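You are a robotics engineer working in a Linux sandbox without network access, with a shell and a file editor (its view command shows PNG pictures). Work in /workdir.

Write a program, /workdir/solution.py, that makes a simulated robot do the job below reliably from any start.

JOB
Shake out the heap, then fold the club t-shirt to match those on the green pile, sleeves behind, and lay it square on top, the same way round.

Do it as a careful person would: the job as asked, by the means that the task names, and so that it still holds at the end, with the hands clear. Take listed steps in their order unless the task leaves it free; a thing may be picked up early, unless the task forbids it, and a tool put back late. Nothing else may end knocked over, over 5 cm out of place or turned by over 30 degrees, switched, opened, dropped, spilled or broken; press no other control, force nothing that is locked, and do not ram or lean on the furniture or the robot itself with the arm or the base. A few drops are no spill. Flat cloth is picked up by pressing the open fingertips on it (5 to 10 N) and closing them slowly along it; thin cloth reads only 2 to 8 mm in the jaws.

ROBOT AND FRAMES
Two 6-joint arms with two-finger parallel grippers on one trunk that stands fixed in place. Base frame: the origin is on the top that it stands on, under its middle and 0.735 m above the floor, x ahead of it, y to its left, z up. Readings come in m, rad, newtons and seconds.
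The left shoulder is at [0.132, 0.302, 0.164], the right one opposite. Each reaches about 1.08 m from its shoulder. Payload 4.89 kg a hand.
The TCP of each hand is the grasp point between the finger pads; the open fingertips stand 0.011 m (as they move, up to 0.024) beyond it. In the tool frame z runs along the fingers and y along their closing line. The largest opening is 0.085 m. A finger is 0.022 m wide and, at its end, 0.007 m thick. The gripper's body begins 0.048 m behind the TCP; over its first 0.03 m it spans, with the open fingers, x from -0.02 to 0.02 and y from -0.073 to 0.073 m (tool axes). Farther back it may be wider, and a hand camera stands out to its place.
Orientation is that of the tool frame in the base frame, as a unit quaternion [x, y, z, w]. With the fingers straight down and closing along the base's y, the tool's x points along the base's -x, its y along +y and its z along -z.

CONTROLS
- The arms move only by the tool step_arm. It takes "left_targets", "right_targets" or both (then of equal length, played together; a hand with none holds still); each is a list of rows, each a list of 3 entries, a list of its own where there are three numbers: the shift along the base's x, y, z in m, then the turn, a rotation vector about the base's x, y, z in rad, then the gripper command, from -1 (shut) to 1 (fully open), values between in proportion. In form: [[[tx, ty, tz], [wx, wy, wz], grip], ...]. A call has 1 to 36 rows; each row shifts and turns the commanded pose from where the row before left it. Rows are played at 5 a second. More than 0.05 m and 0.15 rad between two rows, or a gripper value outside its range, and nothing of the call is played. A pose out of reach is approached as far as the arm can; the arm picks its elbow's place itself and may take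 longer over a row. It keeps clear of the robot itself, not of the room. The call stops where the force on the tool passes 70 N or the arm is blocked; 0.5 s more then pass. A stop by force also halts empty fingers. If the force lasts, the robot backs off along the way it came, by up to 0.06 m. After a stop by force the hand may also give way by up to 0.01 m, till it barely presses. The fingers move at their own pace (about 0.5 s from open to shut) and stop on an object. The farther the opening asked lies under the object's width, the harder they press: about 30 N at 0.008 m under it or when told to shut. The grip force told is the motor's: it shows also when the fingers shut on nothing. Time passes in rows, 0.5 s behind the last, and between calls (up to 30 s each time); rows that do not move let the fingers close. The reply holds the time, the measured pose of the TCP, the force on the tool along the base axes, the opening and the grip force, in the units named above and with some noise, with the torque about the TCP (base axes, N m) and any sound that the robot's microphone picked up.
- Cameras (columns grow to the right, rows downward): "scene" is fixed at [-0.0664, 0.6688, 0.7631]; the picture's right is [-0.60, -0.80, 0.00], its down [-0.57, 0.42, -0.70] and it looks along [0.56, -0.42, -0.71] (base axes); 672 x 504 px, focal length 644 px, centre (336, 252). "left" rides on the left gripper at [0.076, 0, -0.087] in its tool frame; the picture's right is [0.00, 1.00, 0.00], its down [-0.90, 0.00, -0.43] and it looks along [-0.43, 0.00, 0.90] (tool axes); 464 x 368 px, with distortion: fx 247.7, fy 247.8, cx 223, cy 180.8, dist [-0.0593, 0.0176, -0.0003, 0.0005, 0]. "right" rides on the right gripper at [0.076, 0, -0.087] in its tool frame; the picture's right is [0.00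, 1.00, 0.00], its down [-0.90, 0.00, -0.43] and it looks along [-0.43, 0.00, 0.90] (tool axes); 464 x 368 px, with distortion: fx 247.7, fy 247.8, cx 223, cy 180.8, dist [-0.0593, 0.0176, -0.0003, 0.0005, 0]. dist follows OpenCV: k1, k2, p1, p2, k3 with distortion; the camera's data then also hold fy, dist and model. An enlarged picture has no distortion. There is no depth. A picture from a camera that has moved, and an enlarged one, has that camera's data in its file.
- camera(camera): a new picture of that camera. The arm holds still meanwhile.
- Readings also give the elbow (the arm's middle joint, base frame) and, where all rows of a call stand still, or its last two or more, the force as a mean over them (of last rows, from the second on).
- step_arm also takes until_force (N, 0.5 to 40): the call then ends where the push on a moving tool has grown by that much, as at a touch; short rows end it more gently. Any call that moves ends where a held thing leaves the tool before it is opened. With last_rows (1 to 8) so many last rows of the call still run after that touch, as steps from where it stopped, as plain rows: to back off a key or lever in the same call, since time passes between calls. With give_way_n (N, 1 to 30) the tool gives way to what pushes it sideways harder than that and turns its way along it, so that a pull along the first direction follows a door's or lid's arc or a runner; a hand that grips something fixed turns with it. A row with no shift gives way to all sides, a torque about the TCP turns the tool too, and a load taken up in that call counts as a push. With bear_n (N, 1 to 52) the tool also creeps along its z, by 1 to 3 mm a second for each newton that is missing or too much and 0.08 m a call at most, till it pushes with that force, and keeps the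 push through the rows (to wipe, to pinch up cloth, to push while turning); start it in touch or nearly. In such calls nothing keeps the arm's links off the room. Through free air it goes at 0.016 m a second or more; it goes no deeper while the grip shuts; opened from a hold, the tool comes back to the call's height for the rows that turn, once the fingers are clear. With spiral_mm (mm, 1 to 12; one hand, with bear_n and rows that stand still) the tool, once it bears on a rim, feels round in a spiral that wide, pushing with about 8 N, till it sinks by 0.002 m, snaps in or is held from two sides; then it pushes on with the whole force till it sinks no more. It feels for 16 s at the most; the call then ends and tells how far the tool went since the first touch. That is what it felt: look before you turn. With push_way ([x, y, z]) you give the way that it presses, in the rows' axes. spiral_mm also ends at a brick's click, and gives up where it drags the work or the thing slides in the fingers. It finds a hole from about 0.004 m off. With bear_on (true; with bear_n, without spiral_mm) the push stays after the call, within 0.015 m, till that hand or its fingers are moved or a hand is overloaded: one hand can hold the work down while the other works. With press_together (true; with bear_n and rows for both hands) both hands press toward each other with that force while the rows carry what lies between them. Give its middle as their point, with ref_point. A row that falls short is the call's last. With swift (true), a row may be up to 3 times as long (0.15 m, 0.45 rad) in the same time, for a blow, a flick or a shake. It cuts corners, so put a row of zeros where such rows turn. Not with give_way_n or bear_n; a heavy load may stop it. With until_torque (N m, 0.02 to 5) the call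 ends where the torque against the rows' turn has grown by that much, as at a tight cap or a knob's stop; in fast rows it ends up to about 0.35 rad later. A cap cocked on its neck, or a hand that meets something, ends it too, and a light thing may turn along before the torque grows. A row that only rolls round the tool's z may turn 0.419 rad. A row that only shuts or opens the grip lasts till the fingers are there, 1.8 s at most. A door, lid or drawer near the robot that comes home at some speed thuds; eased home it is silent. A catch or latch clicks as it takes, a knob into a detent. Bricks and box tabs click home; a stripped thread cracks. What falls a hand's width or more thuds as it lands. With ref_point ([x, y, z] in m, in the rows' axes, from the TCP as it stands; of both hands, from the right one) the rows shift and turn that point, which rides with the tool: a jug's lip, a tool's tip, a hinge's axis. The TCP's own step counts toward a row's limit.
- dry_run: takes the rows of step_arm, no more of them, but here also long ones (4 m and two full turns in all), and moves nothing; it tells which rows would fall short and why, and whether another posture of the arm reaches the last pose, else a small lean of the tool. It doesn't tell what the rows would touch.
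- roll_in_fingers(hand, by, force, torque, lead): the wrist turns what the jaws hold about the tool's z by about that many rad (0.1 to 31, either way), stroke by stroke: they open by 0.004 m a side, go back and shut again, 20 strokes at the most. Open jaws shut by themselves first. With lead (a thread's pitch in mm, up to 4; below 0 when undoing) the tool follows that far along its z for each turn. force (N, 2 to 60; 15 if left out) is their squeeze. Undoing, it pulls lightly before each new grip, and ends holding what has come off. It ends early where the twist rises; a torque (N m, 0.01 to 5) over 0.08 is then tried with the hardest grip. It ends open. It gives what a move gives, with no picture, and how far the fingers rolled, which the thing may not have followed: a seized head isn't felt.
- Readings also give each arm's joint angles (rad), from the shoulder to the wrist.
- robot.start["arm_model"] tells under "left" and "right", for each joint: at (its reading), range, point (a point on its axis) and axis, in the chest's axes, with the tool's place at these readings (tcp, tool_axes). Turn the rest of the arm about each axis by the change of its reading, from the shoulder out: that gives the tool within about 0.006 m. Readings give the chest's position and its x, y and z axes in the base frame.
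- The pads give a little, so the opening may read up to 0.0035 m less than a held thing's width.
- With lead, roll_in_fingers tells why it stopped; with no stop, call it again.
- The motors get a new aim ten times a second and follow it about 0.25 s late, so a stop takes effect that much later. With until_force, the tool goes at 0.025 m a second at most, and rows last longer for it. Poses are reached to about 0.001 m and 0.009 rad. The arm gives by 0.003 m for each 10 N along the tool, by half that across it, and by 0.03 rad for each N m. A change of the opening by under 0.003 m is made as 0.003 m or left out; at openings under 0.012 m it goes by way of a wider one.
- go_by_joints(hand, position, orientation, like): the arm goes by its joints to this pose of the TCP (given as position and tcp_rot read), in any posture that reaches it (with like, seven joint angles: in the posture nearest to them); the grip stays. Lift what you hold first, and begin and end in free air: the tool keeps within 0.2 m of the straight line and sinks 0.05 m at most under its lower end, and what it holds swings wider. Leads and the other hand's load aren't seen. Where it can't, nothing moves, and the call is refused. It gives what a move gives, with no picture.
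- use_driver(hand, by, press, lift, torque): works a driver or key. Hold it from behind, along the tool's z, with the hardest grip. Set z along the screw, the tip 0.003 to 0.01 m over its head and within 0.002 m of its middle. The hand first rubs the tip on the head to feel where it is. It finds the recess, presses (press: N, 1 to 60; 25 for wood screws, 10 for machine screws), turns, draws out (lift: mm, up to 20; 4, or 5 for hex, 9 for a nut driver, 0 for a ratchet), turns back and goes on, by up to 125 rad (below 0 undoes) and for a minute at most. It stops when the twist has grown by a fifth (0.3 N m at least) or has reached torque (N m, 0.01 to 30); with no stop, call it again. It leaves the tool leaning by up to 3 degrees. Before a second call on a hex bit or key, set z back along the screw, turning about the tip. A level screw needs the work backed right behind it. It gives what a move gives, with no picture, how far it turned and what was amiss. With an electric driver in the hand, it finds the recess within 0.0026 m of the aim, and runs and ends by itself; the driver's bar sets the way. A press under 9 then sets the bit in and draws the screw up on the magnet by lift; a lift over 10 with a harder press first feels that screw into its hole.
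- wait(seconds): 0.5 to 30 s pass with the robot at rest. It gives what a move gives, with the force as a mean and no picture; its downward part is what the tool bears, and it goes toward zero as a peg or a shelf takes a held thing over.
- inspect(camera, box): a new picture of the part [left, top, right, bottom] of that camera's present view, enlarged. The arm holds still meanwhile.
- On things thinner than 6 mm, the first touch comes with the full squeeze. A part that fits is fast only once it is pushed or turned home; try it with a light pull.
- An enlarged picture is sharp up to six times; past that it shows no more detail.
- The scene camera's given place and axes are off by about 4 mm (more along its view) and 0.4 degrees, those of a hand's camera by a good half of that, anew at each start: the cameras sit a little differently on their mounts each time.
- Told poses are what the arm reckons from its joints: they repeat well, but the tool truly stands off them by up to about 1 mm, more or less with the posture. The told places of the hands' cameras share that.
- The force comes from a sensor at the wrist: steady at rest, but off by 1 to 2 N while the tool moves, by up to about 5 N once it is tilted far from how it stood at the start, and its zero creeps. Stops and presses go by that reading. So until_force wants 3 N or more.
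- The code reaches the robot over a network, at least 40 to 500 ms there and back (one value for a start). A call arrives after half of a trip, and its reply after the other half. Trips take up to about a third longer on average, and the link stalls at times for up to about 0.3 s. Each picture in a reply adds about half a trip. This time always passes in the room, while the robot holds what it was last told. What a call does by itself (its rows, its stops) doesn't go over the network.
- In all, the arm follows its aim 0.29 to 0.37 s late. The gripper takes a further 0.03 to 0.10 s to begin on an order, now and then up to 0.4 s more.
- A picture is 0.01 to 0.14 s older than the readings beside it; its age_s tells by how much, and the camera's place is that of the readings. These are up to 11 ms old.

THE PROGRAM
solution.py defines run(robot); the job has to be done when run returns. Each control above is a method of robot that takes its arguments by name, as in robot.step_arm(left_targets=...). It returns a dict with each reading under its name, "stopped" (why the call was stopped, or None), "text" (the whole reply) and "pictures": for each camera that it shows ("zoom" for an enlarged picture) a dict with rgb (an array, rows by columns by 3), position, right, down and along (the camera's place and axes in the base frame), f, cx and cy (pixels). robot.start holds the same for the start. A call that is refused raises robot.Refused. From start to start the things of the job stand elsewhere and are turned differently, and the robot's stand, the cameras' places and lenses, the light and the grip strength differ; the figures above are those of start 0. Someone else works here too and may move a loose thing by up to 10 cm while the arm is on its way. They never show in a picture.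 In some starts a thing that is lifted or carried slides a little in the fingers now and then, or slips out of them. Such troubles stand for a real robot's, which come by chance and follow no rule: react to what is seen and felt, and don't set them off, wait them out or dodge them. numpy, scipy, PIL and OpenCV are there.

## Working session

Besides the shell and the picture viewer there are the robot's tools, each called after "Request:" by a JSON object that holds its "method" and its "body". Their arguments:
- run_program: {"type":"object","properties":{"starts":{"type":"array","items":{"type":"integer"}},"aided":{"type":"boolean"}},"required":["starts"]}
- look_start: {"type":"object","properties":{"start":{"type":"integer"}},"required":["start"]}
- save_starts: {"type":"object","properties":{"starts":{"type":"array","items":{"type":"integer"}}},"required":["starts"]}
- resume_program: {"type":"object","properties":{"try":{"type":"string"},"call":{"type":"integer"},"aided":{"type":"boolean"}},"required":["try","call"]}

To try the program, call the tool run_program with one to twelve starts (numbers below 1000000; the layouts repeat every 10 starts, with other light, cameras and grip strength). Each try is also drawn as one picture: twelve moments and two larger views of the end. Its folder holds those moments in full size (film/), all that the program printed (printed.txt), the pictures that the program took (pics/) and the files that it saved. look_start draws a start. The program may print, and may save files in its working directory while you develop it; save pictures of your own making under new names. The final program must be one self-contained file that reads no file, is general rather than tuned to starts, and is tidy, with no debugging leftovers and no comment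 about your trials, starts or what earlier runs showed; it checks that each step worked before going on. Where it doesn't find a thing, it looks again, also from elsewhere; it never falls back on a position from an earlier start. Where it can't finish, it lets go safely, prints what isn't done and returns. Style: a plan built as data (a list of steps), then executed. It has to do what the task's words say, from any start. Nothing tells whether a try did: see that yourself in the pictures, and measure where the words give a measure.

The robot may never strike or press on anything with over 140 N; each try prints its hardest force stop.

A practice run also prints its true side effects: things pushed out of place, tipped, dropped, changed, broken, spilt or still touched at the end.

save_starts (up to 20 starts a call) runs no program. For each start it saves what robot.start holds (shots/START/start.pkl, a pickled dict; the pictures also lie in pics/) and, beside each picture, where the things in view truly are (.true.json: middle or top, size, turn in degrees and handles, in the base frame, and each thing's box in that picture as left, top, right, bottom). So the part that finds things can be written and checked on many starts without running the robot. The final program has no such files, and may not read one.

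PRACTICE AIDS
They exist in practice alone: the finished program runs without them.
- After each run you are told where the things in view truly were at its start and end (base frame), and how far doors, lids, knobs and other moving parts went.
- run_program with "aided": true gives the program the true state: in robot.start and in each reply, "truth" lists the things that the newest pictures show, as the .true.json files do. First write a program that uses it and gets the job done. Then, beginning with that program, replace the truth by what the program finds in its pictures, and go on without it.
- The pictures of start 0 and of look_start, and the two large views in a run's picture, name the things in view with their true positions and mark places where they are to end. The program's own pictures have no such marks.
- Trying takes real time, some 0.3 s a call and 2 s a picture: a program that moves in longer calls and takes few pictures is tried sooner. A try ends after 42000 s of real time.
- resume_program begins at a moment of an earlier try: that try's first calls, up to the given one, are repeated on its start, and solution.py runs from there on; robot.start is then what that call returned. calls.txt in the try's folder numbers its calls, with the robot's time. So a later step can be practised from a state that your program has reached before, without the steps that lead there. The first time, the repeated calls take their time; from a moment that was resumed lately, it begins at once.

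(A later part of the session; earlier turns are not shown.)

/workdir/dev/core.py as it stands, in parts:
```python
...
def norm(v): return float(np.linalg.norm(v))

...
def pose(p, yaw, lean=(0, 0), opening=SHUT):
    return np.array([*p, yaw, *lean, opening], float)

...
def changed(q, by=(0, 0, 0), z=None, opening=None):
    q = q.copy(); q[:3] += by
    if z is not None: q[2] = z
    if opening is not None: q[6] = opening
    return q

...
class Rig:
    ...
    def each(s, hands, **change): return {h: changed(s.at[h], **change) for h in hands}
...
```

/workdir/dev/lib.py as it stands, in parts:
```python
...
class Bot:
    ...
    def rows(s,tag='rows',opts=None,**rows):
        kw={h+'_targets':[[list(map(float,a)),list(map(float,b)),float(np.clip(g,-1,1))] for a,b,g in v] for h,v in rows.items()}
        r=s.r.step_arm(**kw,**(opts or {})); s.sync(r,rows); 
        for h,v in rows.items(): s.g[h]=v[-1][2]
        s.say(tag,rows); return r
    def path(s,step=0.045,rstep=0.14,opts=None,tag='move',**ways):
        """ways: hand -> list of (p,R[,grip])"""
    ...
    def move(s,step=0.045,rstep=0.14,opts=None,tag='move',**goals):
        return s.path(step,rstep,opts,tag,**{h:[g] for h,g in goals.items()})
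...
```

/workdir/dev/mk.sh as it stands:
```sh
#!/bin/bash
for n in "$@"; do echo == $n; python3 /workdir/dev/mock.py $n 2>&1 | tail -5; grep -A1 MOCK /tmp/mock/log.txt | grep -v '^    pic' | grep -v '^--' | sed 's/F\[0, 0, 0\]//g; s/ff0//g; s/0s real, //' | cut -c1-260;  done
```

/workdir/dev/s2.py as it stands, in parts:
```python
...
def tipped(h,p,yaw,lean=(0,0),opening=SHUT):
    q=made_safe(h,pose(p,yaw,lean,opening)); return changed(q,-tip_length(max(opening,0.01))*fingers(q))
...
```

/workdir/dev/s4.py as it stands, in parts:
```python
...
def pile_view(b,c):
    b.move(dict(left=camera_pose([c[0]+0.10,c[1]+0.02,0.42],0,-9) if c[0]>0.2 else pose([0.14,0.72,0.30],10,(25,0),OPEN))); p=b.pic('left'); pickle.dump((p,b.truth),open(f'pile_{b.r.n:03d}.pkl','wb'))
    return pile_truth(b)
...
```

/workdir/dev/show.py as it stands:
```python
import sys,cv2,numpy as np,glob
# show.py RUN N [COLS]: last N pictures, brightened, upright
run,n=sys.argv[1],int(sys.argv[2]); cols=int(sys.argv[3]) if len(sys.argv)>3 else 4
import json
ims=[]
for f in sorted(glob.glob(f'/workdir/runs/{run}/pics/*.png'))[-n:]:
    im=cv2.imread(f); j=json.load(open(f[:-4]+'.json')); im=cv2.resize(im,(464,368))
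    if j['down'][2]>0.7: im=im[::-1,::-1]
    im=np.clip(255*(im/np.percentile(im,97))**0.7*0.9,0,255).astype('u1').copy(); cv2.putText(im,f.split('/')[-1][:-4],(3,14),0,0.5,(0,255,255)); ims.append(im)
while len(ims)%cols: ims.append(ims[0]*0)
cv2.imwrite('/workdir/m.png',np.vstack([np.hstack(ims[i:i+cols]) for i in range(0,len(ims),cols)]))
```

```bash
cd /workdir && cat dev/core.py && cat dev/s2.py
```

```text
import numpy as np, cv2, time, pickle, os
from scipy import ndimage as ndi
from scipy.spatial.transform import Rotation as Rot
from lib import log, r3, start_no, project, rays, on_plane, tri, Count
from vis import green, blobs, outline, tips

HANDS = ('left', 'right')
SIDE = {'left': 1, 'right': -1}
OTHER = {'left': 'right', 'right': 'left'}
BASE = {'left': np.array([0.06, 0.42]), 'right': np.array([0.06, -0.42])}
DOWN = Rot.from_quat([0, 1, 0, 0])
UP = np.array([0.0, 0.0, 1.0])
STILL = np.zeros(3)
OPEN, SHUT = 0.085, 0.0
WINDOW_X = -0.328
SHELF_CORNER = np.array([-0.255, -0.56])

def unit(v):
    v = np.asarray(v, float)
    return v / max(np.linalg.norm(v), 1e-9)
def wrap(a, period=360): return (a + period / 2) % period - period / 2
def ang(v): return np.degrees(np.arctan2(v[1], v[0]))
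def dirv(a): return np.array([np.cos(np.radians(a)), np.sin(np.radians(a))])
def norm(v): return float(np.linalg.norm(v))

def heading(hand, p):
    d = np.asarray(p, float)[:2] - BASE[hand]
    return ang(d) + SIDE[hand] * np.degrees(np.arcsin(min(1, 0.133 / norm(d))))

def pose(p, yaw, lean=(0, 0), opening=SHUT):
    return np.array([*p, yaw, *lean, opening], float)

def rotation(q):
    return Rot.from_rotvec(np.radians([-q[5], q[4], 0])) * Rot.from_euler('z', q[3], degrees=True) * DOWN

def fingers(q): return rotation(q).apply(UP)

def changed(q, by=(0, 0, 0), z=None, opening=None):
    q = q.copy(); q[:3] += by
    if z is not None: q[2] = z
    if opening is not None: q[6] = opening
    return q

def read_pose(hand, reply, opening):
    p, turn = np.array(reply[hand + '_position']), Rot.from_quat(reply[hand + '_tcp_rot'])
    back = -turn.apply(UP)
    lean = np.degrees(np.arccos(np.clip(back[2], -1, 1))) * unit(back[:2])
    yaw = ang(-(Rot.from_rotvec(np.radians([lean[1], -lean[0], 0])) * turn).apply([1, 0, 0]))
    ahead = heading(hand, p + 0.242 * back)
    return pose(p, ahead + wrap(yaw - ahead), lean, opening)

def elbow_room(hand, q):
    """The elbow's distance from the window and the shelves, and the way the arm points."""
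    along = fingers(q); wrist = q[:3] - 0.242 * along
    out = np.r_[dirv(heading(hand, wrist)), 0]; across = np.cross(UP, out)
    joint = wrist - 0.1 * unit(np.cross(along, across)) - np.r_[BASE[hand], 0.164]
    reach = np.hypot(joint @ out, joint[2])
    rise = np.arctan2(joint[2], joint @ out) + np.arccos(np.clip((0.027 + reach ** 2) / (0.85 * reach), -1, 1))
    ends = BASE[hand] + 0.425 * np.cos(rise) * out[:2] - SIDE[hand] * np.outer([0, 0.147], across[:2])
    shelves = np.linalg.norm(np.maximum(ends - SHELF_CORNER, 0), axis=1)
    return min(ends[:, 0].min() - WINDOW_X, shelves.min()), out[:2]

FREE=[0]
def made_safe(hand, q):
    """The pose with the wrist leant off the arm's own base and the elbow off the window."""
    q = q.copy(); away = q[:2] - BASE[hand]
    least = (0.25 - norm(away)) * 260 - 600 * max(0, q[2] - 0.2) - FREE[0]
    q[4:6] += max(0, least - q[4:6] @ unit(away)) * unit(away)
    for _ in range(60):
        room, out = elbow_room(hand, q)
        if room > 0.125: break
        q[4:6] += out
    while q[0] - 0.242 * fingers(q)[0] < WINDOW_X + 0.10 and q[4] < 40: q[4] += 1
    return q

def jaw_yaw(hand, p, closing, prefer=None):
    near = heading(hand, p) if prefer is None else prefer
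    return near + wrap(closing - 90 - near, 180)

def pointing(hand, p, tilt=0, opening=SHUT, turn=0):
    yaw = heading(hand, p) + turn
    return pose(p, yaw, -tilt * dirv(yaw), opening)

def camera_pose(place, yaw, pitch):
    q = pose(place, yaw, (25.5 - pitch) * dirv(yaw), OPEN)
    return changed(q, -rotation(q).apply([0.076, 0, -0.087]))

def tip_length(opening): return np.sqrt(0.0572 ** 2 - (opening / 2 - 0.005) ** 2) - 0.0332

class Rig:
    def __init__(s, robot):
        s.r = Count(robot); st = robot.start
        if 'left_position' not in st: st = s.r.wait(seconds=0.5)
        s.at = {h: read_pose(h, st, st[h + '_opening'] if st[h + '_opening'] > 0.012 else SHUT) for h in HANDS}
        s.last = st; s.truth = st.get('truth'); s.t0 = time.time()
    def rows(s, rows, tag='rows', **options):
        targets = {h + '_targets': [[list(map(float, a)), list(map(float, w)), float(np.clip(2 * o / OPEN - 1, -1, 1))] for a, w, o in v] for h, v in rows.items()}
        s.last = r = s.r.step_arm(**targets, **options); s.truth = r.get('truth')
        for h, v in rows.items(): s.at[h] = read_pose(h, r, v[-1][2])
        log(f"[c{s.r.n} {time.time()-s.t0:.0f}s {r['time_s']}] {tag}", 'STOP ' + str(r['stopped'])[:90] if r['stopped'] else '', *[f"{h[0]}:{r3(s.at[h][:3])}{np.round(s.at[h][3:6]).astype(int).tolist()} F{r[h+'_contact_force']} o{r[h+'_opening']}".replace(', ', ',').replace('0.', '.') for h in rows])
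        return r
    def move(s, *stations, step=0.046, tag='move', **options):
        """Each station gives a pose for one hand or both; the hands pass them together."""
        hands = [h for h in HANDS if any(h in st for st in stations)]
        now = {h: s.at[h] for h in hands}; sent = dict(now); rows = {h: [] for h in hands}
        for station in stations:
            goal = {h: station.get(h, now[h]) for h in hands}
            t = np.linspace(0, 1, 101)[1:]
            fine = {h: [made_safe(h, now[h] + k * (goal[h] - now[h])) for k in t] for h in hands}
            for h in hands:
                gap = sent[h] - made_safe(h, now[h])
                fine[h] = [sent[h]] + [q + gap * (1 - k) for q, k in zip(fine[h], t)]
            cost = np.max([np.maximum(np.linalg.norm(np.diff(np.array(f)[:, :3], axis=0), axis=1) / step,
                                      [(rotation(b) * rotation(a).inv()).magnitude() / 0.14 for a, b in zip(f, f[1:])]) for f in fine.values()], axis=0)
            cost = np.r_[0, np.cumsum(cost + 1e-6)]; n = int(np.ceil(cost[-1]))
            for k in np.interp(cost[-1] * np.arange(1, n + 1) / n, cost, np.arange(101)):
                for h in hands:
                    i = min(int(k), 99); q = fine[h][i] + (k - i) * (fine[h][i + 1] - fine[h][i])
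                    rows[h].append((q[:3] - sent[h][:3], (rotation(q) * rotation(sent[h]).inv()).as_rotvec(), q[6])); sent[h] = q
            now = goal
        for i in range(0, len(rows[hands[0]]), 36):
            r = s.rows({h: v[i:i + 36] for h, v in rows.items()}, tag, **options)
            if r['stopped']:
                if 'blocked' in r['stopped']: raise RuntimeError('blocked')
                break
        for h in hands:
            e = norm(s.at[h][:3] - sent[h][:3]); a = (rotation(s.at[h]) * rotation(sent[h]).inv()).magnitude()
            if e > 0.005 or a > 0.05: log('   SHORT', h, round(e, 3), round(a, 3), [t[:200] for t in r['text'].split('\n') if 'row' in t])
        return r
    def each(s, hands, **change): return {h: changed(s.at[h], **change) for h in hands}
    def pic(s, cam):
        r = s.r.camera(camera=cam); s.truth = r.get('truth'); s.tell('pic ' + cam); return r['pictures'][cam]
    def tell(s, tag=''):
        t = s.shirt()
        log('   ', tag, *([str(t.get(k)).replace(', ', ',').replace('0.', '.') for k in ('own_corners', 'neck', 'lies_open', 'top_z')] if t else []))
    def shirt(s):
        for t in s.truth or []:
            if 'club' in t['name']: return t
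from steps import *
def tipped(h,p,yaw,lean=(0,0),opening=SHUT):
    q=made_safe(h,pose(p,yaw,lean,opening)); return changed(q,-tip_length(max(opening,0.01))*fingers(q))
def tip_of(q): return q[:3]+0.024*fingers(q)
def grab(b,G,force=7,n=5,z=0.003,high=0.14):
    """G: hand -> dict(at: inner finger's place, out, op, yaw, lean)"""
    low={h:tipped(h,[*(g['at']+g['out']*g['op']/2),z+0.005],g['yaw'],g.get('lean',(0,0)),g['op']) for h,g in G.items()}
    b.move(*([{h:changed(q,z=high) for h,q in low.items()}] if high else []),{h:changed(q,(0,0,0.03)) for h,q in low.items()},low,tag='down')
    b.rows({h:[(STILL,STILL,g['op'])]*3+[(np.r_[-g['out']*g['op']/2,0]/n,STILL,g['op']*(1-(i+1)/n)) for i in range(n)] for h,g in G.items()},'press',bear_n=force)
    b.tell('pinched')
def arc(b,G,end,lean=45,lift=0.6,zend=0.012,drag=0,tag='fold',lean0=None):
    way=[]
    for t in np.linspace(0,1,13)[0 if drag else 1:]:
        s={}
        for h,g in G.items():
            a=g['at']+g['out']*drag; d=(end[h]+g['out']*drag-a)/2; l0=np.array(g.get('lean0',g.get('lean',(0,0))),float); l1=np.array(g.get('lean',(0,0)))-g['out']*g.get('end',lean)
            s[h]=tipped(h,[*(a+d*(1-np.cos(np.pi*t))),0.006+max(lift*norm(d),0.025)*np.sin(np.pi*t)+zend*t],g['yaw'],l0+(l1-l0)*t)
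        way.append(s)
    b.move(*way,tag=tag,step=0.035); b.tell(tag)
def sweep(b,away,far,o=0.04,high=0.11):
    st=[]
    for k,z,op in ((o/4,0,o/2),(o/2,-0.004,o),(o/2,-0.004,o),(o/2+far/2,-0.004,o),(o/2+far,-0.002,o),(o/2+far+0.005,0.02,o),(o/2+far,high,o)):
        st.append({h:changed(b.at[h],np.r_[k*a,z],opening=op) for h,a in away.items()})
    b.move(*st,tag='sweep')
def release(b,away,o=0.04,back=0.035,high=0.11):
    st=[]
    for k,z in ((0,0),(0,0),(0,0),(0.6,0.004),(1,0.02),(1.2,high)):
        st.append({h:changed(b.at[h],np.r_[k*back*a,z]-k*0.02*fingers(b.at[h]),opening=o) for h,a in away.items()})
    b.move(*st,tag='letgo')
W=0.345; L=0.478
FH,FS=0.097,0.11
def landing(u,v): return 2*(FH+(FS-FH)*v/L)-u+0.008
def flip(b,C,mh=0.029,ms=0.042):
    o,eu,ev,_=frame_of(C); out=eu*np.sign(eu[0]); k=int(C[1][0]>C[0][0]); hh='left' if ev[1]<0 else 'right'; hs=OTHER[hh]
    ev=unit(unit(C[3-k]-C[k])*0.39-0.0885*out); out=np.array([ev[1],-ev[0]]); out*=np.sign(out[0])
    G={hh:dict(at=C[k]-mh*out+0.014*ev,out=out,op=mh+0.007),hs:dict(at=C[3-k]-ms*out,out=out,op=ms+0.007)}
    for h,g in G.items(): g['yaw']=jaw_yaw(h,g['at'],ang(out),-90*SIDE[h])
    grab(b,G)
    w=0.377; c=(G['left']['at']+G['right']['at'])/2
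    b.move(b.each(HANDS,by=(-0.02,0,0.1)),two(w-0.01,0.38,0.35,0),two(w+0.015)); b.tell('up')
    shake(b,HANDS,(0.08,0,-0.05),2,1,1)
    s=-SIDE[hh]; ev=dirv(s*100); eu=dirv(s*10); th=np.array([0.118,-0.165*s]); U={hh:W/2-mh-0.012,hs:SPAN/2-ms+0.006}; V={hh:0.014,hs:0.378}; o=th+U[hh]*eu-0.014*ev
    G={h:dict(at=o-U[h]*eu+V[h]*ev,out=-eu,yaw=s*9-90*SIDE[h],lean0=-8*eu*(h==hs)) for h in HANDS}
    b.move(two(w,0.54,0.5,0),two(w,0.54,0.10,0),two(w,0.45,0.06,0),{h:tipped(h,[*g['at'],0.008],g['yaw'],g['lean0']) for h,g in G.items()},tag='lay'); b.tell('laid')
    m={hh:mh,hs:ms}; E={hh:W/2,hs:SPAN/2}
    arc(b,G,{h:o-(landing(E[h],V[h])+m[h]-0.003*(h==hs))*eu+V[h]*ev for h in HANDS},lean=30)
    release(b,{h:eu for h in HANDS})
    fake(b,[o-W/2*eu,o+W/2*eu,o+SPAN/2*eu+VS*ev,o-SPAN/2*eu+VS*ev]); return hh
def far_frame(C,k):
    ev=unit(C[3-k]-C[k]); a=ang(ev); a+=np.sign(a)*13.1; ev=dirv(a); eu=np.array([ev[1],-ev[0]]); eu*=np.sign(eu[0])
    return C[k]-W/2*eu,eu,ev
def far_fold(b,C,mh=0.029,ms=0.036,lean=0):
    k=int(C[1][0]>C[0][0]); o,eu,ev=far_frame(C,k); hh='left' if ev[1]<0 else 'right'; hs=OTHER[hh]; log('frame',r3(o),ang(ev))
    G={hh:dict(at=C[k]-mh*eu+0.014*ev,out=eu,op=mh+0.007),hs:dict(at=C[3-k]-ms*eu,out=eu,op=ms+0.007)}
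    for h,g in G.items(): g['yaw']=jaw_yaw(h,g['at'],ang(eu),-90*SIDE[h])
    grab(b,G)
    arc(b,G,{hh:o+(landing(W/2,0)+mh)*eu+0.014*ev,hs:o+(landing(SPAN/2,VS)+ms)*eu+VS*ev},lean=lean)
    sweep(b,{h:-eu for h in HANDS},0.03)
    return o,eu,ev
def half_fold(b,o,eu,ev,m=0.032,ve=0.462,drag=0.09,lean=0):
    hh='left' if ev[1]<0 else 'right'; hs=OTHER[hh]
    G={hh:dict(at=o+0.07*eu+m*ev,out=-ev,op=m+0.008,lean=22*eu),hs:dict(at=o-0.07*eu+m*ev,out=-ev,op=m+0.008,lean=-5*eu)}
    for h,g in G.items(): g['yaw']=jaw_yaw(h,g['at'],ang(ev),-180*SIDE[h])
    grab(b,G,z=0.006)
    arc(b,G,{h:g['at']+(ve-2*m)*ev for h,g in G.items()},lean=lean,zend=0.016,drag=drag,tag='half')
    sweep(b,{h:ev for h in HANDS},0.03)
    b.move({hh:top_pose(hh)},tag='top')

from tops import comp
def mask_points(P,res=0.002):
    im=comp(P,res=res); m=blobs(green(im))[0]; return np.argwhere(m)*res+[-0.15,-0.42]
def box(pts,toward):
    (c,(w,l),a)=cv2.minAreaRect(pts.astype('f4')); a=toward+wrap(a-toward,90); ev=dirv(a); eu=dirv(a-90)
    u=np.percentile(pts@eu,[1,99]); v=np.percentile(pts@ev,[0.5,99.5]); log('box',round(a),r3(u),r3(v),'size',r3([u[1]-u[0],v[1]-v[0]]))
    return u.mean()*eu+v.mean()*ev,a,u[1]-u[0],v[1]-v[0]
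def slide(b,h,c,a,c2,a2,between=None,force=5,lean=(0,0),lift=True,across=90,op=0.08):
    yaw=jaw_yaw(h,c,a+across,heading(h,c)-(a2-a)/2); q=tipped(h,[*c,0.013],yaw,lean,op)
    b.move({h:changed(q,z=0.15)},{h:q},tag='down')
    b.rows({h:[(STILL,STILL,op)]*5},'bear',bear_n=force); b.tell('borne')
    if between: between()
    n=int(max(norm(c2-c)/0.015,abs(a2-a)/6))+1; t=tip_of(b.at[h])[:2]
    b.rows({h:[(np.r_[(c2-c)/n,0],(0,0,np.radians(a2-a)/n),op)]*n},'slide',bear_n=force); b.tell('slid')
    if lift: b.move(b.each([h],by=(0,0,0.1)))
EDGE=0.467
def edge_take(b,c,a,l,over=0.05,op=0.07):
    y=0.04; q=pose([EDGE+0.004+tip_length(op),y,op/2-0.012],90,(90,0),op)
    come=lambda: b.move(dict(left=pose([0.5,y+0.15,0.3],70,(55,0),op)),dict(left=changed(q,(0.025,0,0.09))),dict(left=changed(q,(0.015,0,0))),dict(left=q),tag='edge')
    slide(b,'right',c,a,np.array([EDGE+over-l/2,y]),0,come,lean=(0,-20),lift=False,across=0,op=0.05)
    b.pic('left'); b.pic('scene')
    g=changed(q,(0.024-tip_length(op),0,0),z=0.005,opening=SHUT)
    b.move(*[dict(left=q+(g-q)*t) for t in (0.25,0.5,0.75,1,1)],tag='grip'); b.tell('gripped')
    b.move(b.each(['right'],by=(0,-0.02,0.045)),b.each(['right'],by=(0,-0.15,0.08)),dict(right=pose([0.36,-0.2,0.3],30,(0,0),OPEN)))
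    return y
def zoom(b,p=None,cam='scene',r=110):
    pic=b.r.start.get('pictures',{}).get('scene') or b.pic('scene')
def flip_carry(b,y,pc,fw,depth=0.045,length=0.24):
    R=length-depth; f=np.array([EDGE-R+0.02,y]); way=[]
    for th in (15,30,45,60,75):
        way.append(tipped('left',[f[0]+R*np.cos(np.radians(th))+0.01,y,R*np.sin(np.radians(th))+0.012],90,(90-th,0)))
    z=R+0.085; yaw=90+ang(fw)
    way+=[tipped('left',[0.34,y+0.03,z],90),tipped('left',[0.36,0.5,z],90),tipped('left',[*(pc+0.17*fw),z],yaw)]
    b.move(*[dict(left=q) for q in way],tag='carry'); b.tell('hung'); b.move(dict(right=camera_pose([0.50,0.36,0.25],128,72))); b.pic('right')
    end=pc-fw*(0.122-depth+0.005); way=[]
    for d,zz,ln in ((0.16,R+0.02,0),(0.11,R+0.015,12),(0.04,R-0.03,24),(-0.03,0.10,30)):
        way.append(tipped('left',[*(pc+d*fw),zz],yaw,-ln*fw))
    way.append(tipped('left',[*end,0.058],yaw,-30*fw))
    b.move(*[dict(left=q) for q in way],tag='drape',step=0.03); b.tell('draped'); b.pic('right')
    q=b.at['left']; zt=fingers(q); up=np.r_[fw*np.cos(np.radians(30)),np.sin(np.radians(30))]; o=changed(q,0.01*up,opening=0.022)
    b.move(dict(left=o),dict(left=o),dict(left=o),dict(left=changed(o,np.r_[-0.03*fw,0.025])),dict(left=changed(o,np.r_[-0.04*fw,0.11])),tag='letgo',step=0.025); b.tell('left'); b.pic('right'); b.move(dict(right=top_pose('right')))
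```

Request:
{"method": "resume_program", "body": {"try": "014_start0", "call": 74, "aided": true}}

```text
start 0: the program ran to its end; ended at 351 s after 44 calls; force stops 0; side effects: club pile tipped; club pile tipped; club pile on the floor; club pile on the floor; club tee on the floor; club pile was pushed out of place; picture: runs/020_start0/film.png
truly, at the start (base frame, m): green club t-shirt middle [0.289, 0.454, 0.03], its own corners (two of the hem, then the upper outer ends) [[0.24, 0.516, 0.002], [0.264, 0.437, 0.005], [0.229, 0.392, 0.001], [0.298, 0.558, 0.001]], the middle of its top edge [0.354, 0.375, 0.009], 17% lying open
truly, at the end (base frame, m): green club t-shirt middle [0.636, 0.546, -0.721], its own corners (two of the hem, then the upper outer ends) [[0.706, 0.621, -0.724], [0.568, 0.621, -0.724], [0.649, 0.578, -0.715], [0.626, 0.6, -0.73]], the middle of its top edge [0.647, 0.669, -0.724], 27% lying open
real 800 calls 44
```

```bash
cd /workdir && cat runs/020_start0/log.txt | cut -c1-260
```

```text
[c1 16s 236.8] down  r:[.2,-.118,.026][-97,0,0] F[-.2,-.7,1.2] o.0792
[c2 39s 238.7] bear  r:[.2,-.118,.023][-97,0,0] F[-.5,-.6,2.8] o.0792
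    borne [[.137,-.221,.007],[.214,-.213,.004],[.167,-.151,.017],[.236,-.146,.003]] [.189,-.236,.002] .29 .037
[c3 99s 243.1] slide  r:[.324,-.151,.022][5,0,0] F[-2.0,1.0,4.7] o.0797
    slid [[.432,-.204,.007],[.413,-.133,.005],[.361,-.183,.017],[.345,-.116,.003]] [.44,-.153,.002] .29 .039
[c4 112s 244.7] move  r:[.324,-.151,.12][5,0,0] F[.4,.0,-.6] o.0788
[c5 114s 247.0] move  r:[.414,-.27,.385][0,34,0] F[.6,-.6,-.4] o.0848
[c6 115s 249.5] move  l:[.359,.5,.38][10,20,1] F[.8,-1.3,-.1] o.084
[c7 117s 251.9] move  l:[.14,.72,.3][10,25,-1] F[1.1,-.7,.7] o.084
    pic left [[.432,-.205,.007],[.414,-.133,.004],[.361,-.183,.019],[.345,-.117,.005]] [.44,-.153,.002] .29 .038
   pile [([0.057, 0.632, 0.031], 92.0)]
[c9 122s 258.1] behind  l:[-.094,.626,.043][182,-3,3] F[.0,-.5,.8] o.084
[c10 128s 262.9] push  l:[.201,.633,.026][179,3,5] F[-1.1,-1.3,19.2] o.086
   SHORT left 0.006 0.023 []
[c11 130s 264.3] off STOP stopped in row 3 (left hand): the held thing left the tool; the commanded pose is now the  l:[.186,.632,.073][181,3,5] F[.1,-.2,.6] o.084
   SHORT left 0.084 0.036 ['stopped in row 3 (left hand): the held thing left the tool; the commanded pose is now the measured one']
[c12 133s 269.8] move  l:[.448,.653,.305][0,35,0] F[.5,.7,-.3] o.084
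    pic left [[.432,-.205,.007],[.414,-.133,.004],[.361,-.183,.019],[.345,-.117,.005]] [.44,-.153,.002] .29 .038
   pile [([0.337, 0.585, 0.031], 70.0), ([0.298, 0.583, 0.01], 63.0)]
[c14 137s 274.7] behind  l:[.383,.713,.039][-110,0,0] F[-.4,-.2,.9] o.084
[c15 146s 281.1] push  l:[.331,.25,.022][-91,0,0] F[-.3,9.7,17.5] o.0827
   SHORT left 0.006 0.017 []
[c16 148s 283.0] off  l:[.329,.272,.144][-89,0,1] F[.0,-.4,.2] o.0853
   SHORT left 0.006 0.019 []
[c17 150s 286.3] top  l:[.413,.169,.386][0,34,0] F[1.7,.4,.4] o.0853 r:[.413,-.17,.384][0,34,0] F[1.2,-1.9,.3] o.0848
    pic left [[.432,-.205,.007],[.414,-.133,.004],[.361,-.183,.019],[.345,-.117,.005]] [.44,-.153,.002] .29 .038
    pic right [[.432,-.205,.007],[.414,-.133,.004],[.361,-.183,.019],[.345,-.117,.005]] [.44,-.153,.002] .29 .038
   pile [([0.235, 0.145, 0.031], 40.0), ([0.254, 0.225, 0.01], 21.0)]
box -4 [0.013, 0.225] [0.215, 0.457] size [0.211, 0.242]
[c20 159s 291.4] down  l:[.226,-.059,.032][-94,1,9] F[-.7,-.7,1.2] o.0517 r:[.215,-.208,.033][86,2,-5] F[.0,.4,1.4] o.0524
[c21 190s 293.8] press  l:[.252,-.061,.032][-94,1,9] F[-3.2,-1.1,7.7] o.0076 r:[.241,-.209,.032][86,2,-6] F[-2.9,1.1,7.7] o.0084
    pinched [[.432,-.206,.007],[.415,-.13,.004],[.362,-.183,.018],[.346,-.115,.005]] [.44,-.152,.002] .26 .035
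[c22 241s 297.5] lift  l:[.352,-.067,.308][-94,0,9] F[.2,-1.1,-.5] o.0076 r:[.342,-.218,.308][86,-1,-8] F[-.3,1.7,-.8] o.0076
    pic left [[.361,-.217,.084],[.356,-.123,.104],[.367,-.182,.14],[.334,-.118,.15]] [.342,-.143,.053] .07 .311
  == hung open 0.07 top 0.311 hem gap 0.096 neck [0.342, -0.143, 0.053] quad [[0.398, -0.069], [0.344, -0.044], [0.322, -0.245], [0.378, -0.247]]
[c24 302s 302.9] carry  l:[.221,.286,.309][-140,20,7] F[-.1,-.3,-.6] o.0076 r:[.1,.187,.312][40,-7,-6] F[.1,1.3,-.4] o.0071
    pic scene [[.112,.178,.086],[.175,.242,.11],[.148,.194,.146],[.165,.258,.149]] [.157,.234,.055] .07 .314
  == behind open 0.07 top 0.314 hem gap 0.093 neck [0.157, 0.234, 0.055] quad [[0.235, 0.251], [0.215, 0.309], [0.064, 0.186], [0.105, 0.147]]
[c26 402s 308.6] lay  l:[.363,.11,.062][-140,51,-46] F[1.3,2.6,1.0] o.0071 r:[.248,.014,.062][40,37,-58] F[-2.0,3.4,.0] o.0071
    pic left [[.112,.171,.047],[.217,.228,.059],[.188,.16,.046],[.201,.198,.059]] [.153,.246,.024] .29 .074
  == laid open 0.29 top 0.074 hem gap 0.12 neck [0.153, 0.246, 0.024] quad [[0.376, 0.127], [0.243, 0.3], [0.076, 0.181], [0.223, 0.0]]
[c28 490s 312.4] letgo  l:[.395,.102,.183][-140,51,-46] F[1.4,1.7,1.0] o.0304 r:[.279,-.055,.182][40,36,-58] F[-2.5,3.3,-1.0] o.03
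[c29 495s 316.8] top  l:[.414,.17,.385][0,34,0] F[1.6,.4,.4] o.0853 r:[.414,-.169,.385][0,35,0] F[1.0,-1.1,-.4] o.0853
    pic left [[.106,.168,.045],[.21,.233,.055],[.189,.157,.046],[.199,.198,.057]] [.146,.242,.022] .3 .074
    pic right [[.106,.168,.045],[.21,.233,.055],[.189,.157,.046],[.199,.198,.057]] [.146,.242,.022] .3 .074
  == placed open 0.3 top 0.074 hem gap 0.123 neck [0.146, 0.242, 0.022] quad [[0.378, 0.131], [0.239, 0.301], [0.073, 0.172], [0.223, -0.002]]
   pile [([0.235, 0.145, 0.031], 40.0), ([0.254, 0.225, 0.01], 21.0)]
[c32 498s 319.2] move  r:[.413,-.321,.386][0,35,-1] F[.9,-1.2,-.6] o.0853
[c33 504s 324.5] behind  l:[.127,.054,.043][-140,-23,-20] F[.1,.3,.3] o.0853
[c34 728s 331.7] push  l:[.335,.508,.024][-90,5,-28] F[-.3,.0,.9] o.0853
[c35 777s 333.4] off  l:[.335,.483,.158][-90,5,-29] F[-.2,.8,.6] o.0853
[c36 781s 336.7] move  l:[.449,.653,.306][0,35,0] F[.9,.0,1.2] o.0853
    pic left [[.706,.621,-.724],[.568,.621,-.724],[.649,.578,-.715],[.626,.6,-.73]] [.647,.669,-.724] .27 -.685
   pile []
  == mid open 0.27 top -0.685 hem gap 0.138 neck [0.647, 0.669, -0.724] quad [[0.738, 0.638], [0.605, 0.701], [0.491, 0.604], [0.715, 0.422]]
[c38 786s 339.5] behind  l:[.491,.632,.044][0,30,0] F[.3,.3,.8] o.0853
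[c39 791s 344.4] push  l:[.194,.637,.021][2,30,1] F[1.0,.3,.8] o.0853
[c40 793s 346.1] off  l:[.22,.637,.153][2,30,1] F[.1,.1,.1] o.0853
[c41 795s 347.9] move  l:[.14,.721,.301][10,25,0] F[1.2,-.5,1.1] o.0853
    pic left [[.706,.621,-.724],[.568,.621,-.724],[.649,.578,-.715],[.626,.6,-.73]] [.647,.669,-.724] .27 -.685
   pile []
  == home open 0.27 top -0.685 hem gap 0.138 neck [0.647, 0.669, -0.724] quad [[0.738, 0.638], [0.605, 0.701], [0.491, 0.604], [0.715, 0.422]]
[c43 799s 351.0] move  l:[.28,.68,.159][15,50,0] F[1.6,.9,.3] o.0853
    pic left [[.706,.621,-.724],[.568,.621,-.724],[.649,.578,-.715],[.626,.6,-.73]] [.647,.669,-.724] .27 -.685
```

View /workdir/runs/020_start0/film.png

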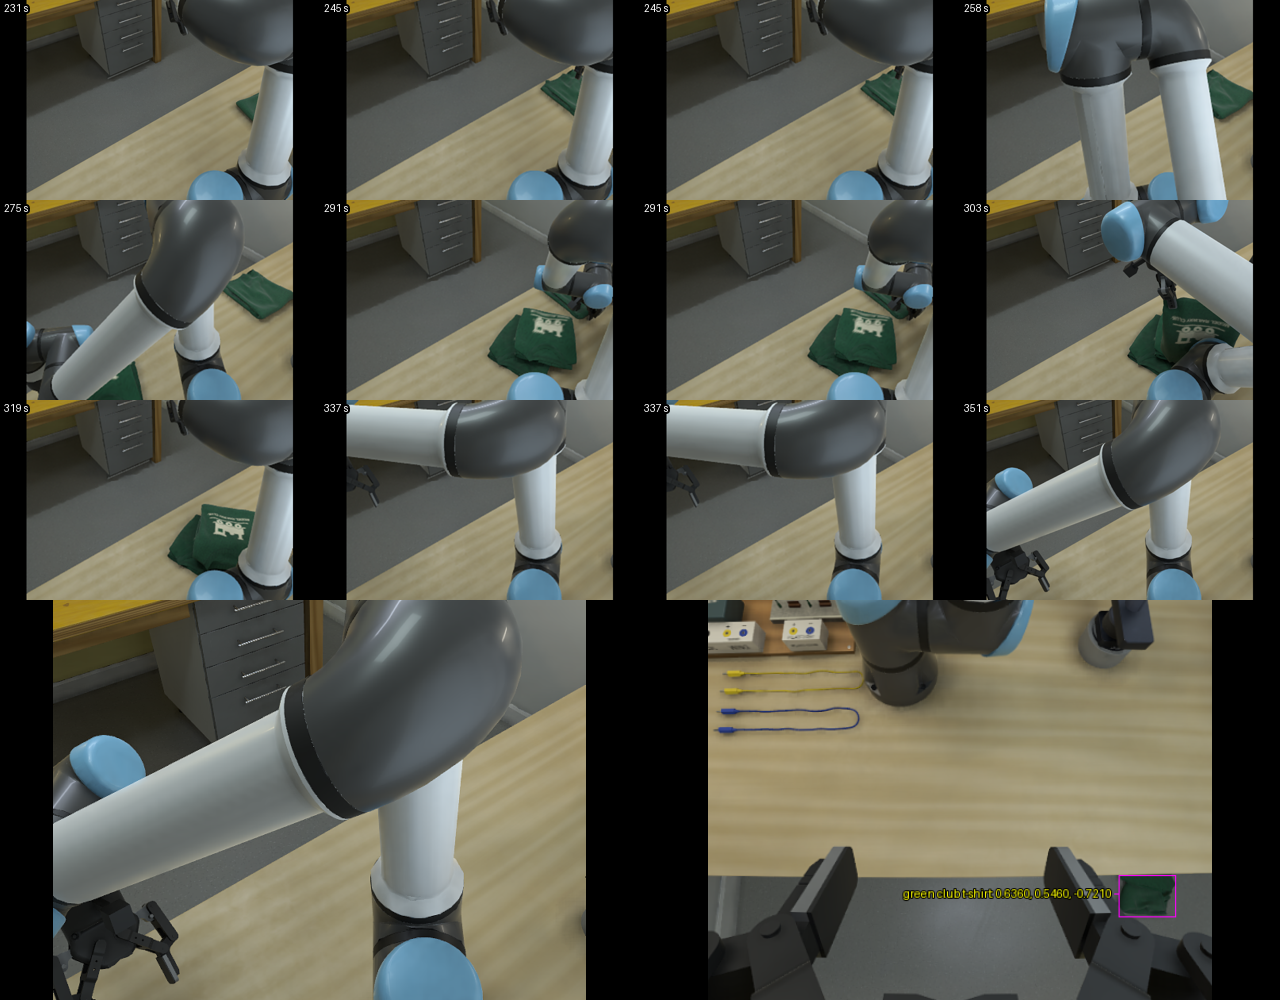

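```bash
cd /workdir && ls runs/020_start0 runs/020_start0/pics | head -60; python3 dev/show.py 020_start0 14 4
```

```text
runs/020_start0:
calls.txt
film
film.png
log.txt
pics
pile_008.pkl
pile_013.pkl
pile_037.pkl
pile_042.pkl
printed.txt
solution.py
top_019_staged.pkl
top_031_placed.pkl

runs/020_start0/pics:
101_right.json
101_right.png
110_left.json
110_left.png
116_left.json
116_left.png
122_left.json
122_left.png
123_right.json
123_right.png
128_left.json
128_left.png
130_scene.json
130_scene.png
132_left.json
132_left.png
135_left.json
135_left.png
136_right.json
136_right.png
144_left.json
144_left.png
149_left.json
149_left.png
151_left.json
151_left.png
```

View /workdir/m.png

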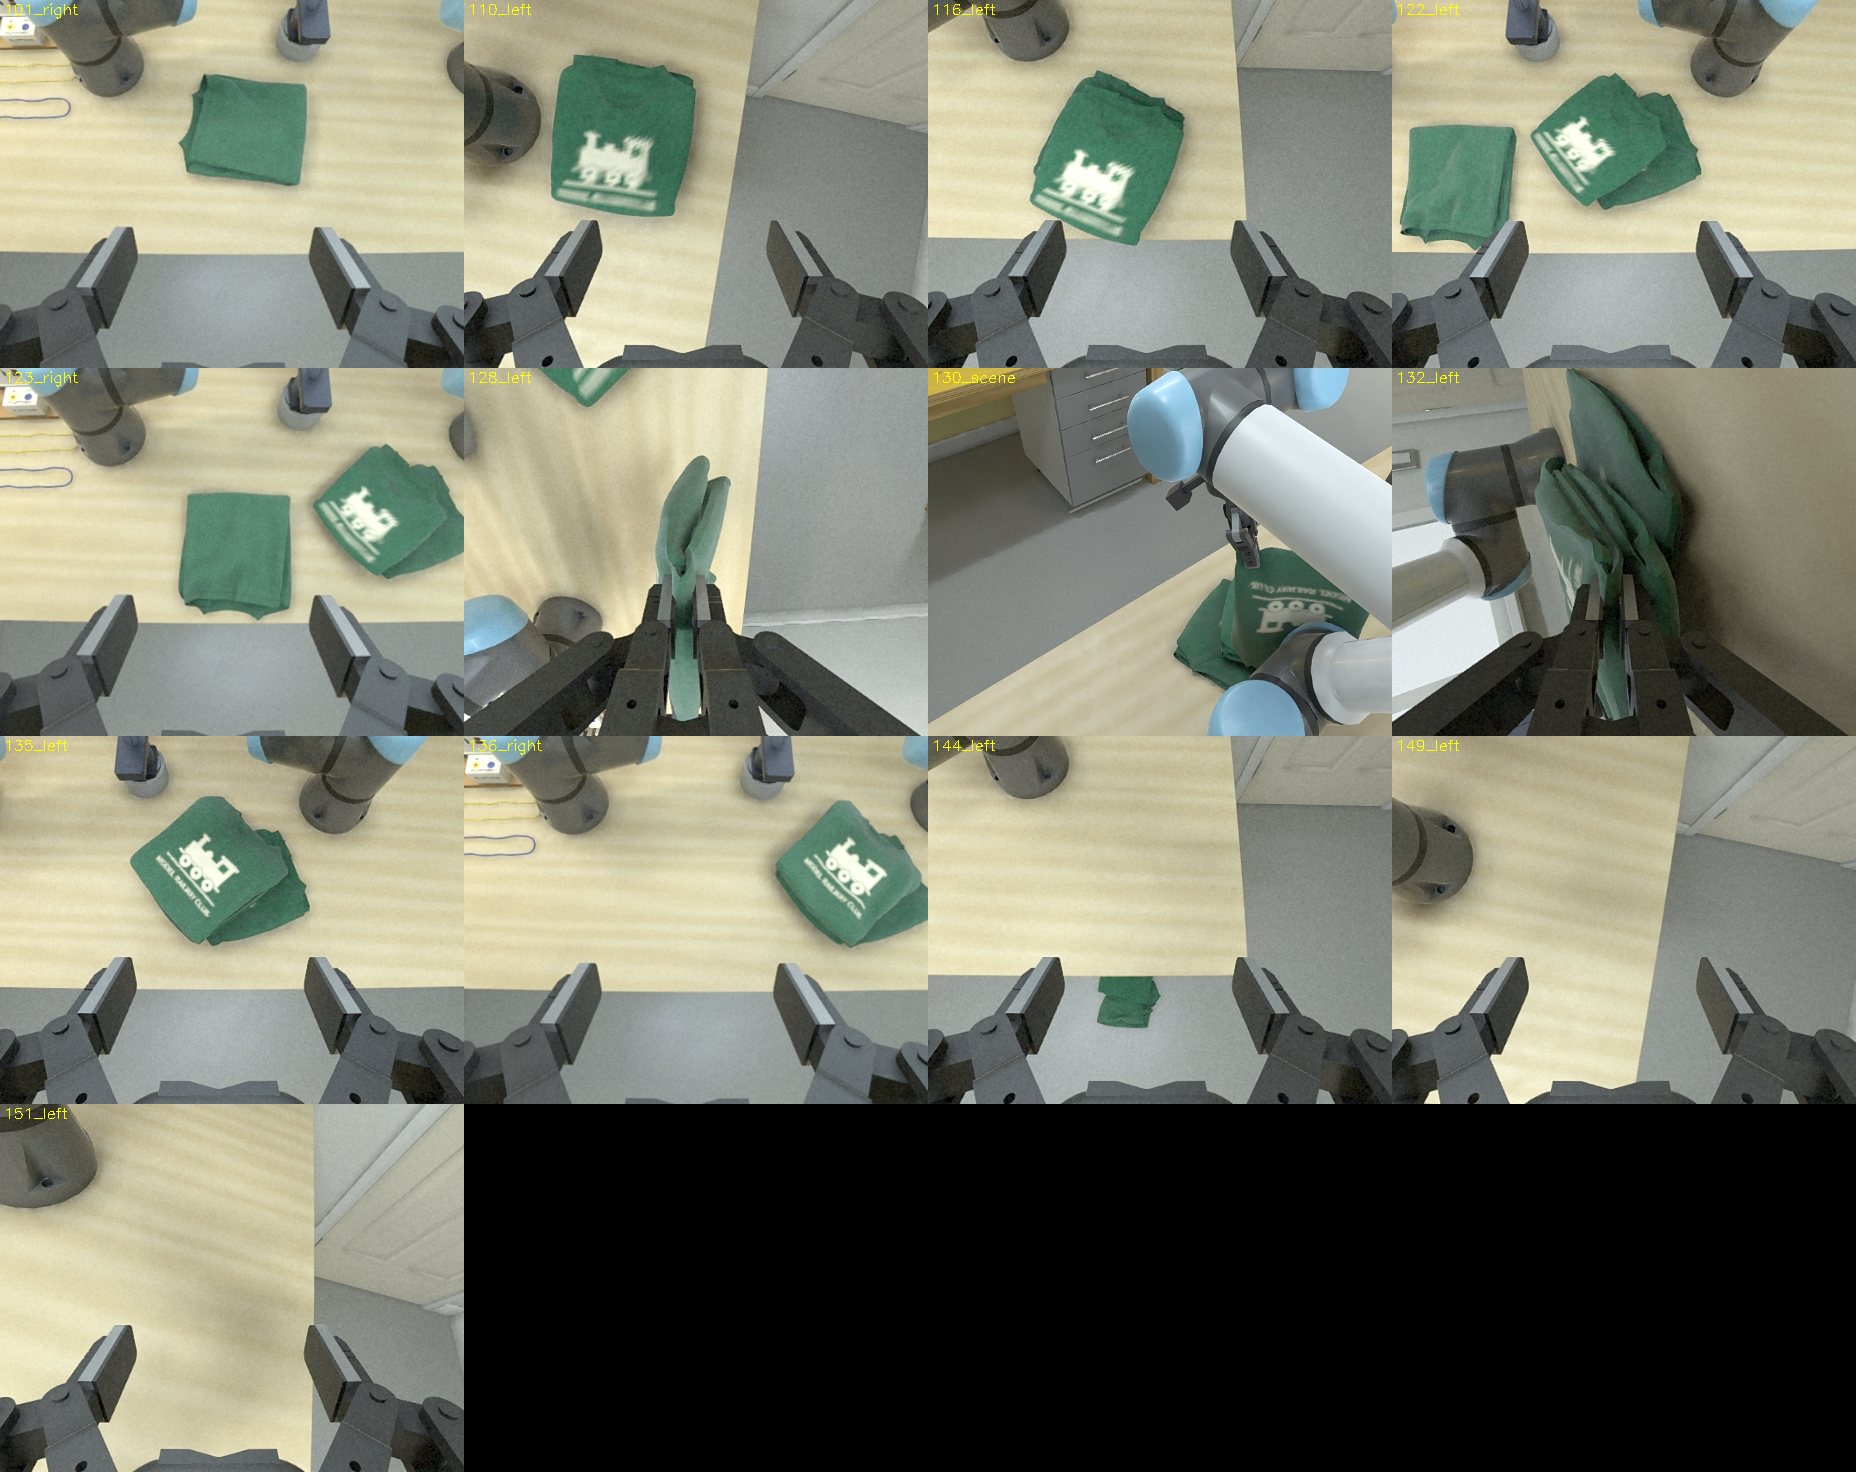

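```bash
cd /workdir
cat > solution.py <<'E'
import sys; sys.path.insert(0,'/workdir/dev')
from s4 import *
def pslide(b,c,a,way,force=6,z=0.045,op=0.08,yaw0=0):
    FREE[0]=0
    q=tipped('left',[*c,z+0.003],a+yaw0,(0,0),op); lean=q[4:6].copy()
    b.move(dict(left=changed(q,z=0.16)),dict(left=q),tag='down')
    b.rows(dict(left=[(STILL,STILL,op)]*4),'bear',bear_n=force); rows=[]
    for c2,a2 in way:
        n=int(max(norm(c2-c)/0.02,abs(a2-a)/5))+1; rows+=[(np.r_[(c2-c)/n,0],(0,0,np.radians(a2-a)/n),op)]*n; c,a=c2,a2
    for i in range(0,len(rows),36): b.rows(dict(left=rows[i:i+36]),'slide',bear_n=force)
    b.move(b.each(['left'],by=(0,0,0.1)))
def run(robot):
    b=Rig(robot); A=np.array
    b.move(dict(left=pose([0.36,0.5,0.38],10,(20,0),OPEN)))
    c,a=pile_view(b,[0,0]) or (A([0.057,0.632]),2); home,ha=c,a
    for c2,a2 in ((A([0.2,0.65]),a),(A([0.32,0.6]),0),(A([0.32,0.15]),0),(A([0.32,0.6]),15),(home,ha)):
        pslide(b,c,a,[(c2,a2)],yaw0=90); c,a=pile_view(b,c2) or (c2,a2)
    print('real',round(time.time()-b.t0),'calls',b.r.n)
E
bash dev/mk.sh 0 2>&1 | tail -40 | cut -c1-200
```

```text
== 0
real 2 calls 33
   MOCK near {'L.w2-R.knuckle': 0.016, 'L.hand-R.knuckle': 0.017}
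[c20 1s 44.8] move  l:[.433,.17,.305][0,34,0] F[0,0,0] o.085
   MOCK near {'L.hand-R.knuckle': 0.017, 'L.w2-R.knuckle': 0.016}
[c22 1s 49.2] down  l:[.32,.15,.06][90,0,0] F[0,0,0] o.08
   MOCK near {'left.cam-shoulder': -0.003, 'left.cam-upper': 0.011, 'left.w2-upper': 0.025}
[c30 2s 71.0] slide  l:[.057,.632,.06][92,0,0] F[0,0,0] o.08
   MOCK near {'left.cam-shoulder': 0.023}
[c31 2s 72.4] move  l:[.057,.632,.16][92,0,10] F[0,0,0] o.08
```

```bash
cd /workdir && sed -i 's/q=tipped(.left.,\[\*c,z+0.003\],a+yaw0,(0,0),op)/q=tipped("left",[*c,z+0.003],a+yaw0,18*dirv(a+90),op)/; s/b=Rig(robot); A=np.array/b=Rig(robot); A=np.array; b.move(dict(right=changed(top_pose("right"),(0,-0.1,0))))/' solution.py && bash dev/mk.sh 0 2>&1 | tail -40 | cut -c1-200
```

```text
== 0
real 2 calls 34
```

Request:
{"method": "resume_program", "body": {"try": "014_start0", "call": 74, "aided": true}}

```text
start 0: the program ran to its end; ended at 313 s after 34 calls; force stops 0; side effects: none; picture: runs/021_start0/film.png
truly, at the start (base frame, m): green club t-shirt middle [0.289, 0.454, 0.03], its own corners (two of the hem, then the upper outer ends) [[0.24, 0.516, 0.002], [0.264, 0.437, 0.005], [0.229, 0.392, 0.001], [0.298, 0.558, 0.001]], the middle of its top edge [0.354, 0.375, 0.009], 17% lying open
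truly, at the end (base frame, m): green club t-shirt middle [0.21, -0.113, 0.011], its own corners (two of the hem, then the upper outer ends) [[0.136, -0.222, 0.007], [0.215, -0.214, 0.004], [0.166, -0.151, 0.017], [0.236, -0.146, 0.004]], the middle of its top edge [0.189, -0.236, 0.002], 29% lying open; folded green t-shirt middle [0.08, 0.633, 0.031], turned 97.0 degrees; folded green t-shirt middle [0.035, 0.64, 0.01], turned 80.0 degrees
real 133 calls 34
```

```bash
cd /workdir && grep -v 'pic left' runs/021_start0/log.txt | cut -c1-200; python3 dev/show.py 021_start0 6 3
```

```text
[c1 2s 233.5] move  r:[.413,-.27,.386][0,34,0] F[1.0,-1.1,-.8] o.0848
[c2 5s 236.0] move  l:[.359,.5,.38][10,20,0] F[1.0,-1.0,.7] o.084
[c3 8s 238.2] move  l:[.14,.72,.3][11,25,0] F[.2,-.4,1.0] o.084
   pile [([0.057, 0.632, 0.031], 92.0)]
[c5 13s 242.3] down  l:[.056,.636,.06][92,0,18] F[-.5,.0,.0] o.0808
[c6 16s 243.9] bear  l:[.057,.634,.055][92,0,18] F[-1.0,-1.2,1.5] o.0808
[c7 24s 246.4] slide  l:[.2,.651,.052][92,0,18] F[-4.8,-1.2,6.2] o.0808
[c8 28s 247.9] move  l:[.201,.65,.149][92,0,18] F[-.1,-1.0,-.7] o.0792
[c9 32s 251.6] move  l:[.14,.72,.3][10,25,0] F[.9,-.6,.3] o.0853
   pile [([0.159, 0.646, 0.031], 91.0), ([0.123, 0.638, 0.01], 88.0)]
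[c11 37s 255.6] down  l:[.158,.65,.06][91,0,18] F[.3,-.4,-.2] o.0792
[c12 40s 257.2] bear  l:[.158,.647,.054][91,0,18] F[.1,-.2,2.0] o.0792
[c13 49s 259.9] slide  l:[.32,.602,.055][90,0,18] F[-1.4,-.1,1.4] o.0797
[c14 52s 261.4] move  l:[.32,.601,.155][90,0,18] F[-.3,-1.4,-.3] o.0792
[c15 56s 264.7] move  l:[.434,.621,.305][0,35,0] F[.7,.2,.4] o.0853
   pile [([0.276, 0.616, 0.031], 85.0), ([0.206, 0.624, 0.01], 83.0)]
[c17 60s 268.7] down  l:[.276,.62,.059][85,1,18] F[-.7,-.4,.3] o.0792
[c18 64s 270.4] bear  l:[.276,.618,.055][85,2,18] F[.1,-1.3,1.9] o.0797
[c19 75s 276.0] slide  l:[.32,.145,.034][90,0,18] F[.0,.1,-.1] o.0792
[c20 77s 277.6] move  l:[.319,.145,.134][90,0,18] F[.0,-.5,-.2] o.0792
[c21 80s 280.9] move  l:[.433,.169,.304][0,35,0] F[1.5,.0,.2] o.0853
   pile []
[c23 85s 285.2] down  l:[.32,.154,.06][90,0,18] F[.1,-.6,-.2] o.0792
[c24 87s 286.8] bear  l:[.32,.152,.053][90,0,18] F[.6,-.7,-.3] o.0792
[c25 97s 292.9] slide  l:[.322,.588,.011][106,-4,17] F[3.5,-9.2,22.2] o.0844
[c26 101s 294.1] move STOP stopped in row 2 (left hand): the held thing left the tool; the commanded pose is now the  l:[.322,.588,.065][105,-5,17] F[-.1,-1.1,-.9] o.0792
   SHORT left 0.046 0.013 ['stopped in row 2 (left hand): the held thing left the tool; the commanded pose is now the measured one']
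[c27 105s 297.8] move  l:[.434,.619,.306][0,34,0] F[.0,.1,.6] o.0853
   pile [([0.221, 0.682, 0.031], 119.0), ([0.176, 0.659, 0.01], 102.0)]
[c29 111s 302.9] down  l:[.219,.685,.059][119,-9,16] F[-.5,.1,.2] o.0812
[c30 116s 305.1] bear  l:[.221,.684,.054][119,-9,16] F[-1.1,-.9,3.2] o.0788
[c31 125s 307.9] slide  l:[.057,.633,.054][92,-1,18] F[1.2,1.6,3.6] o.0792
[c32 128s 309.3] move  l:[.057,.632,.152][92,-1,18] F[-1.0,.0,.1] o.0816
[c33 132s 312.4] move  l:[.141,.72,.3][10,25,0] F[.8,-.8,.5] o.0844
   pile [([0.08, 0.633, 0.031], 97.0), ([0.035, 0.64, 0.01], 80.0)]
```

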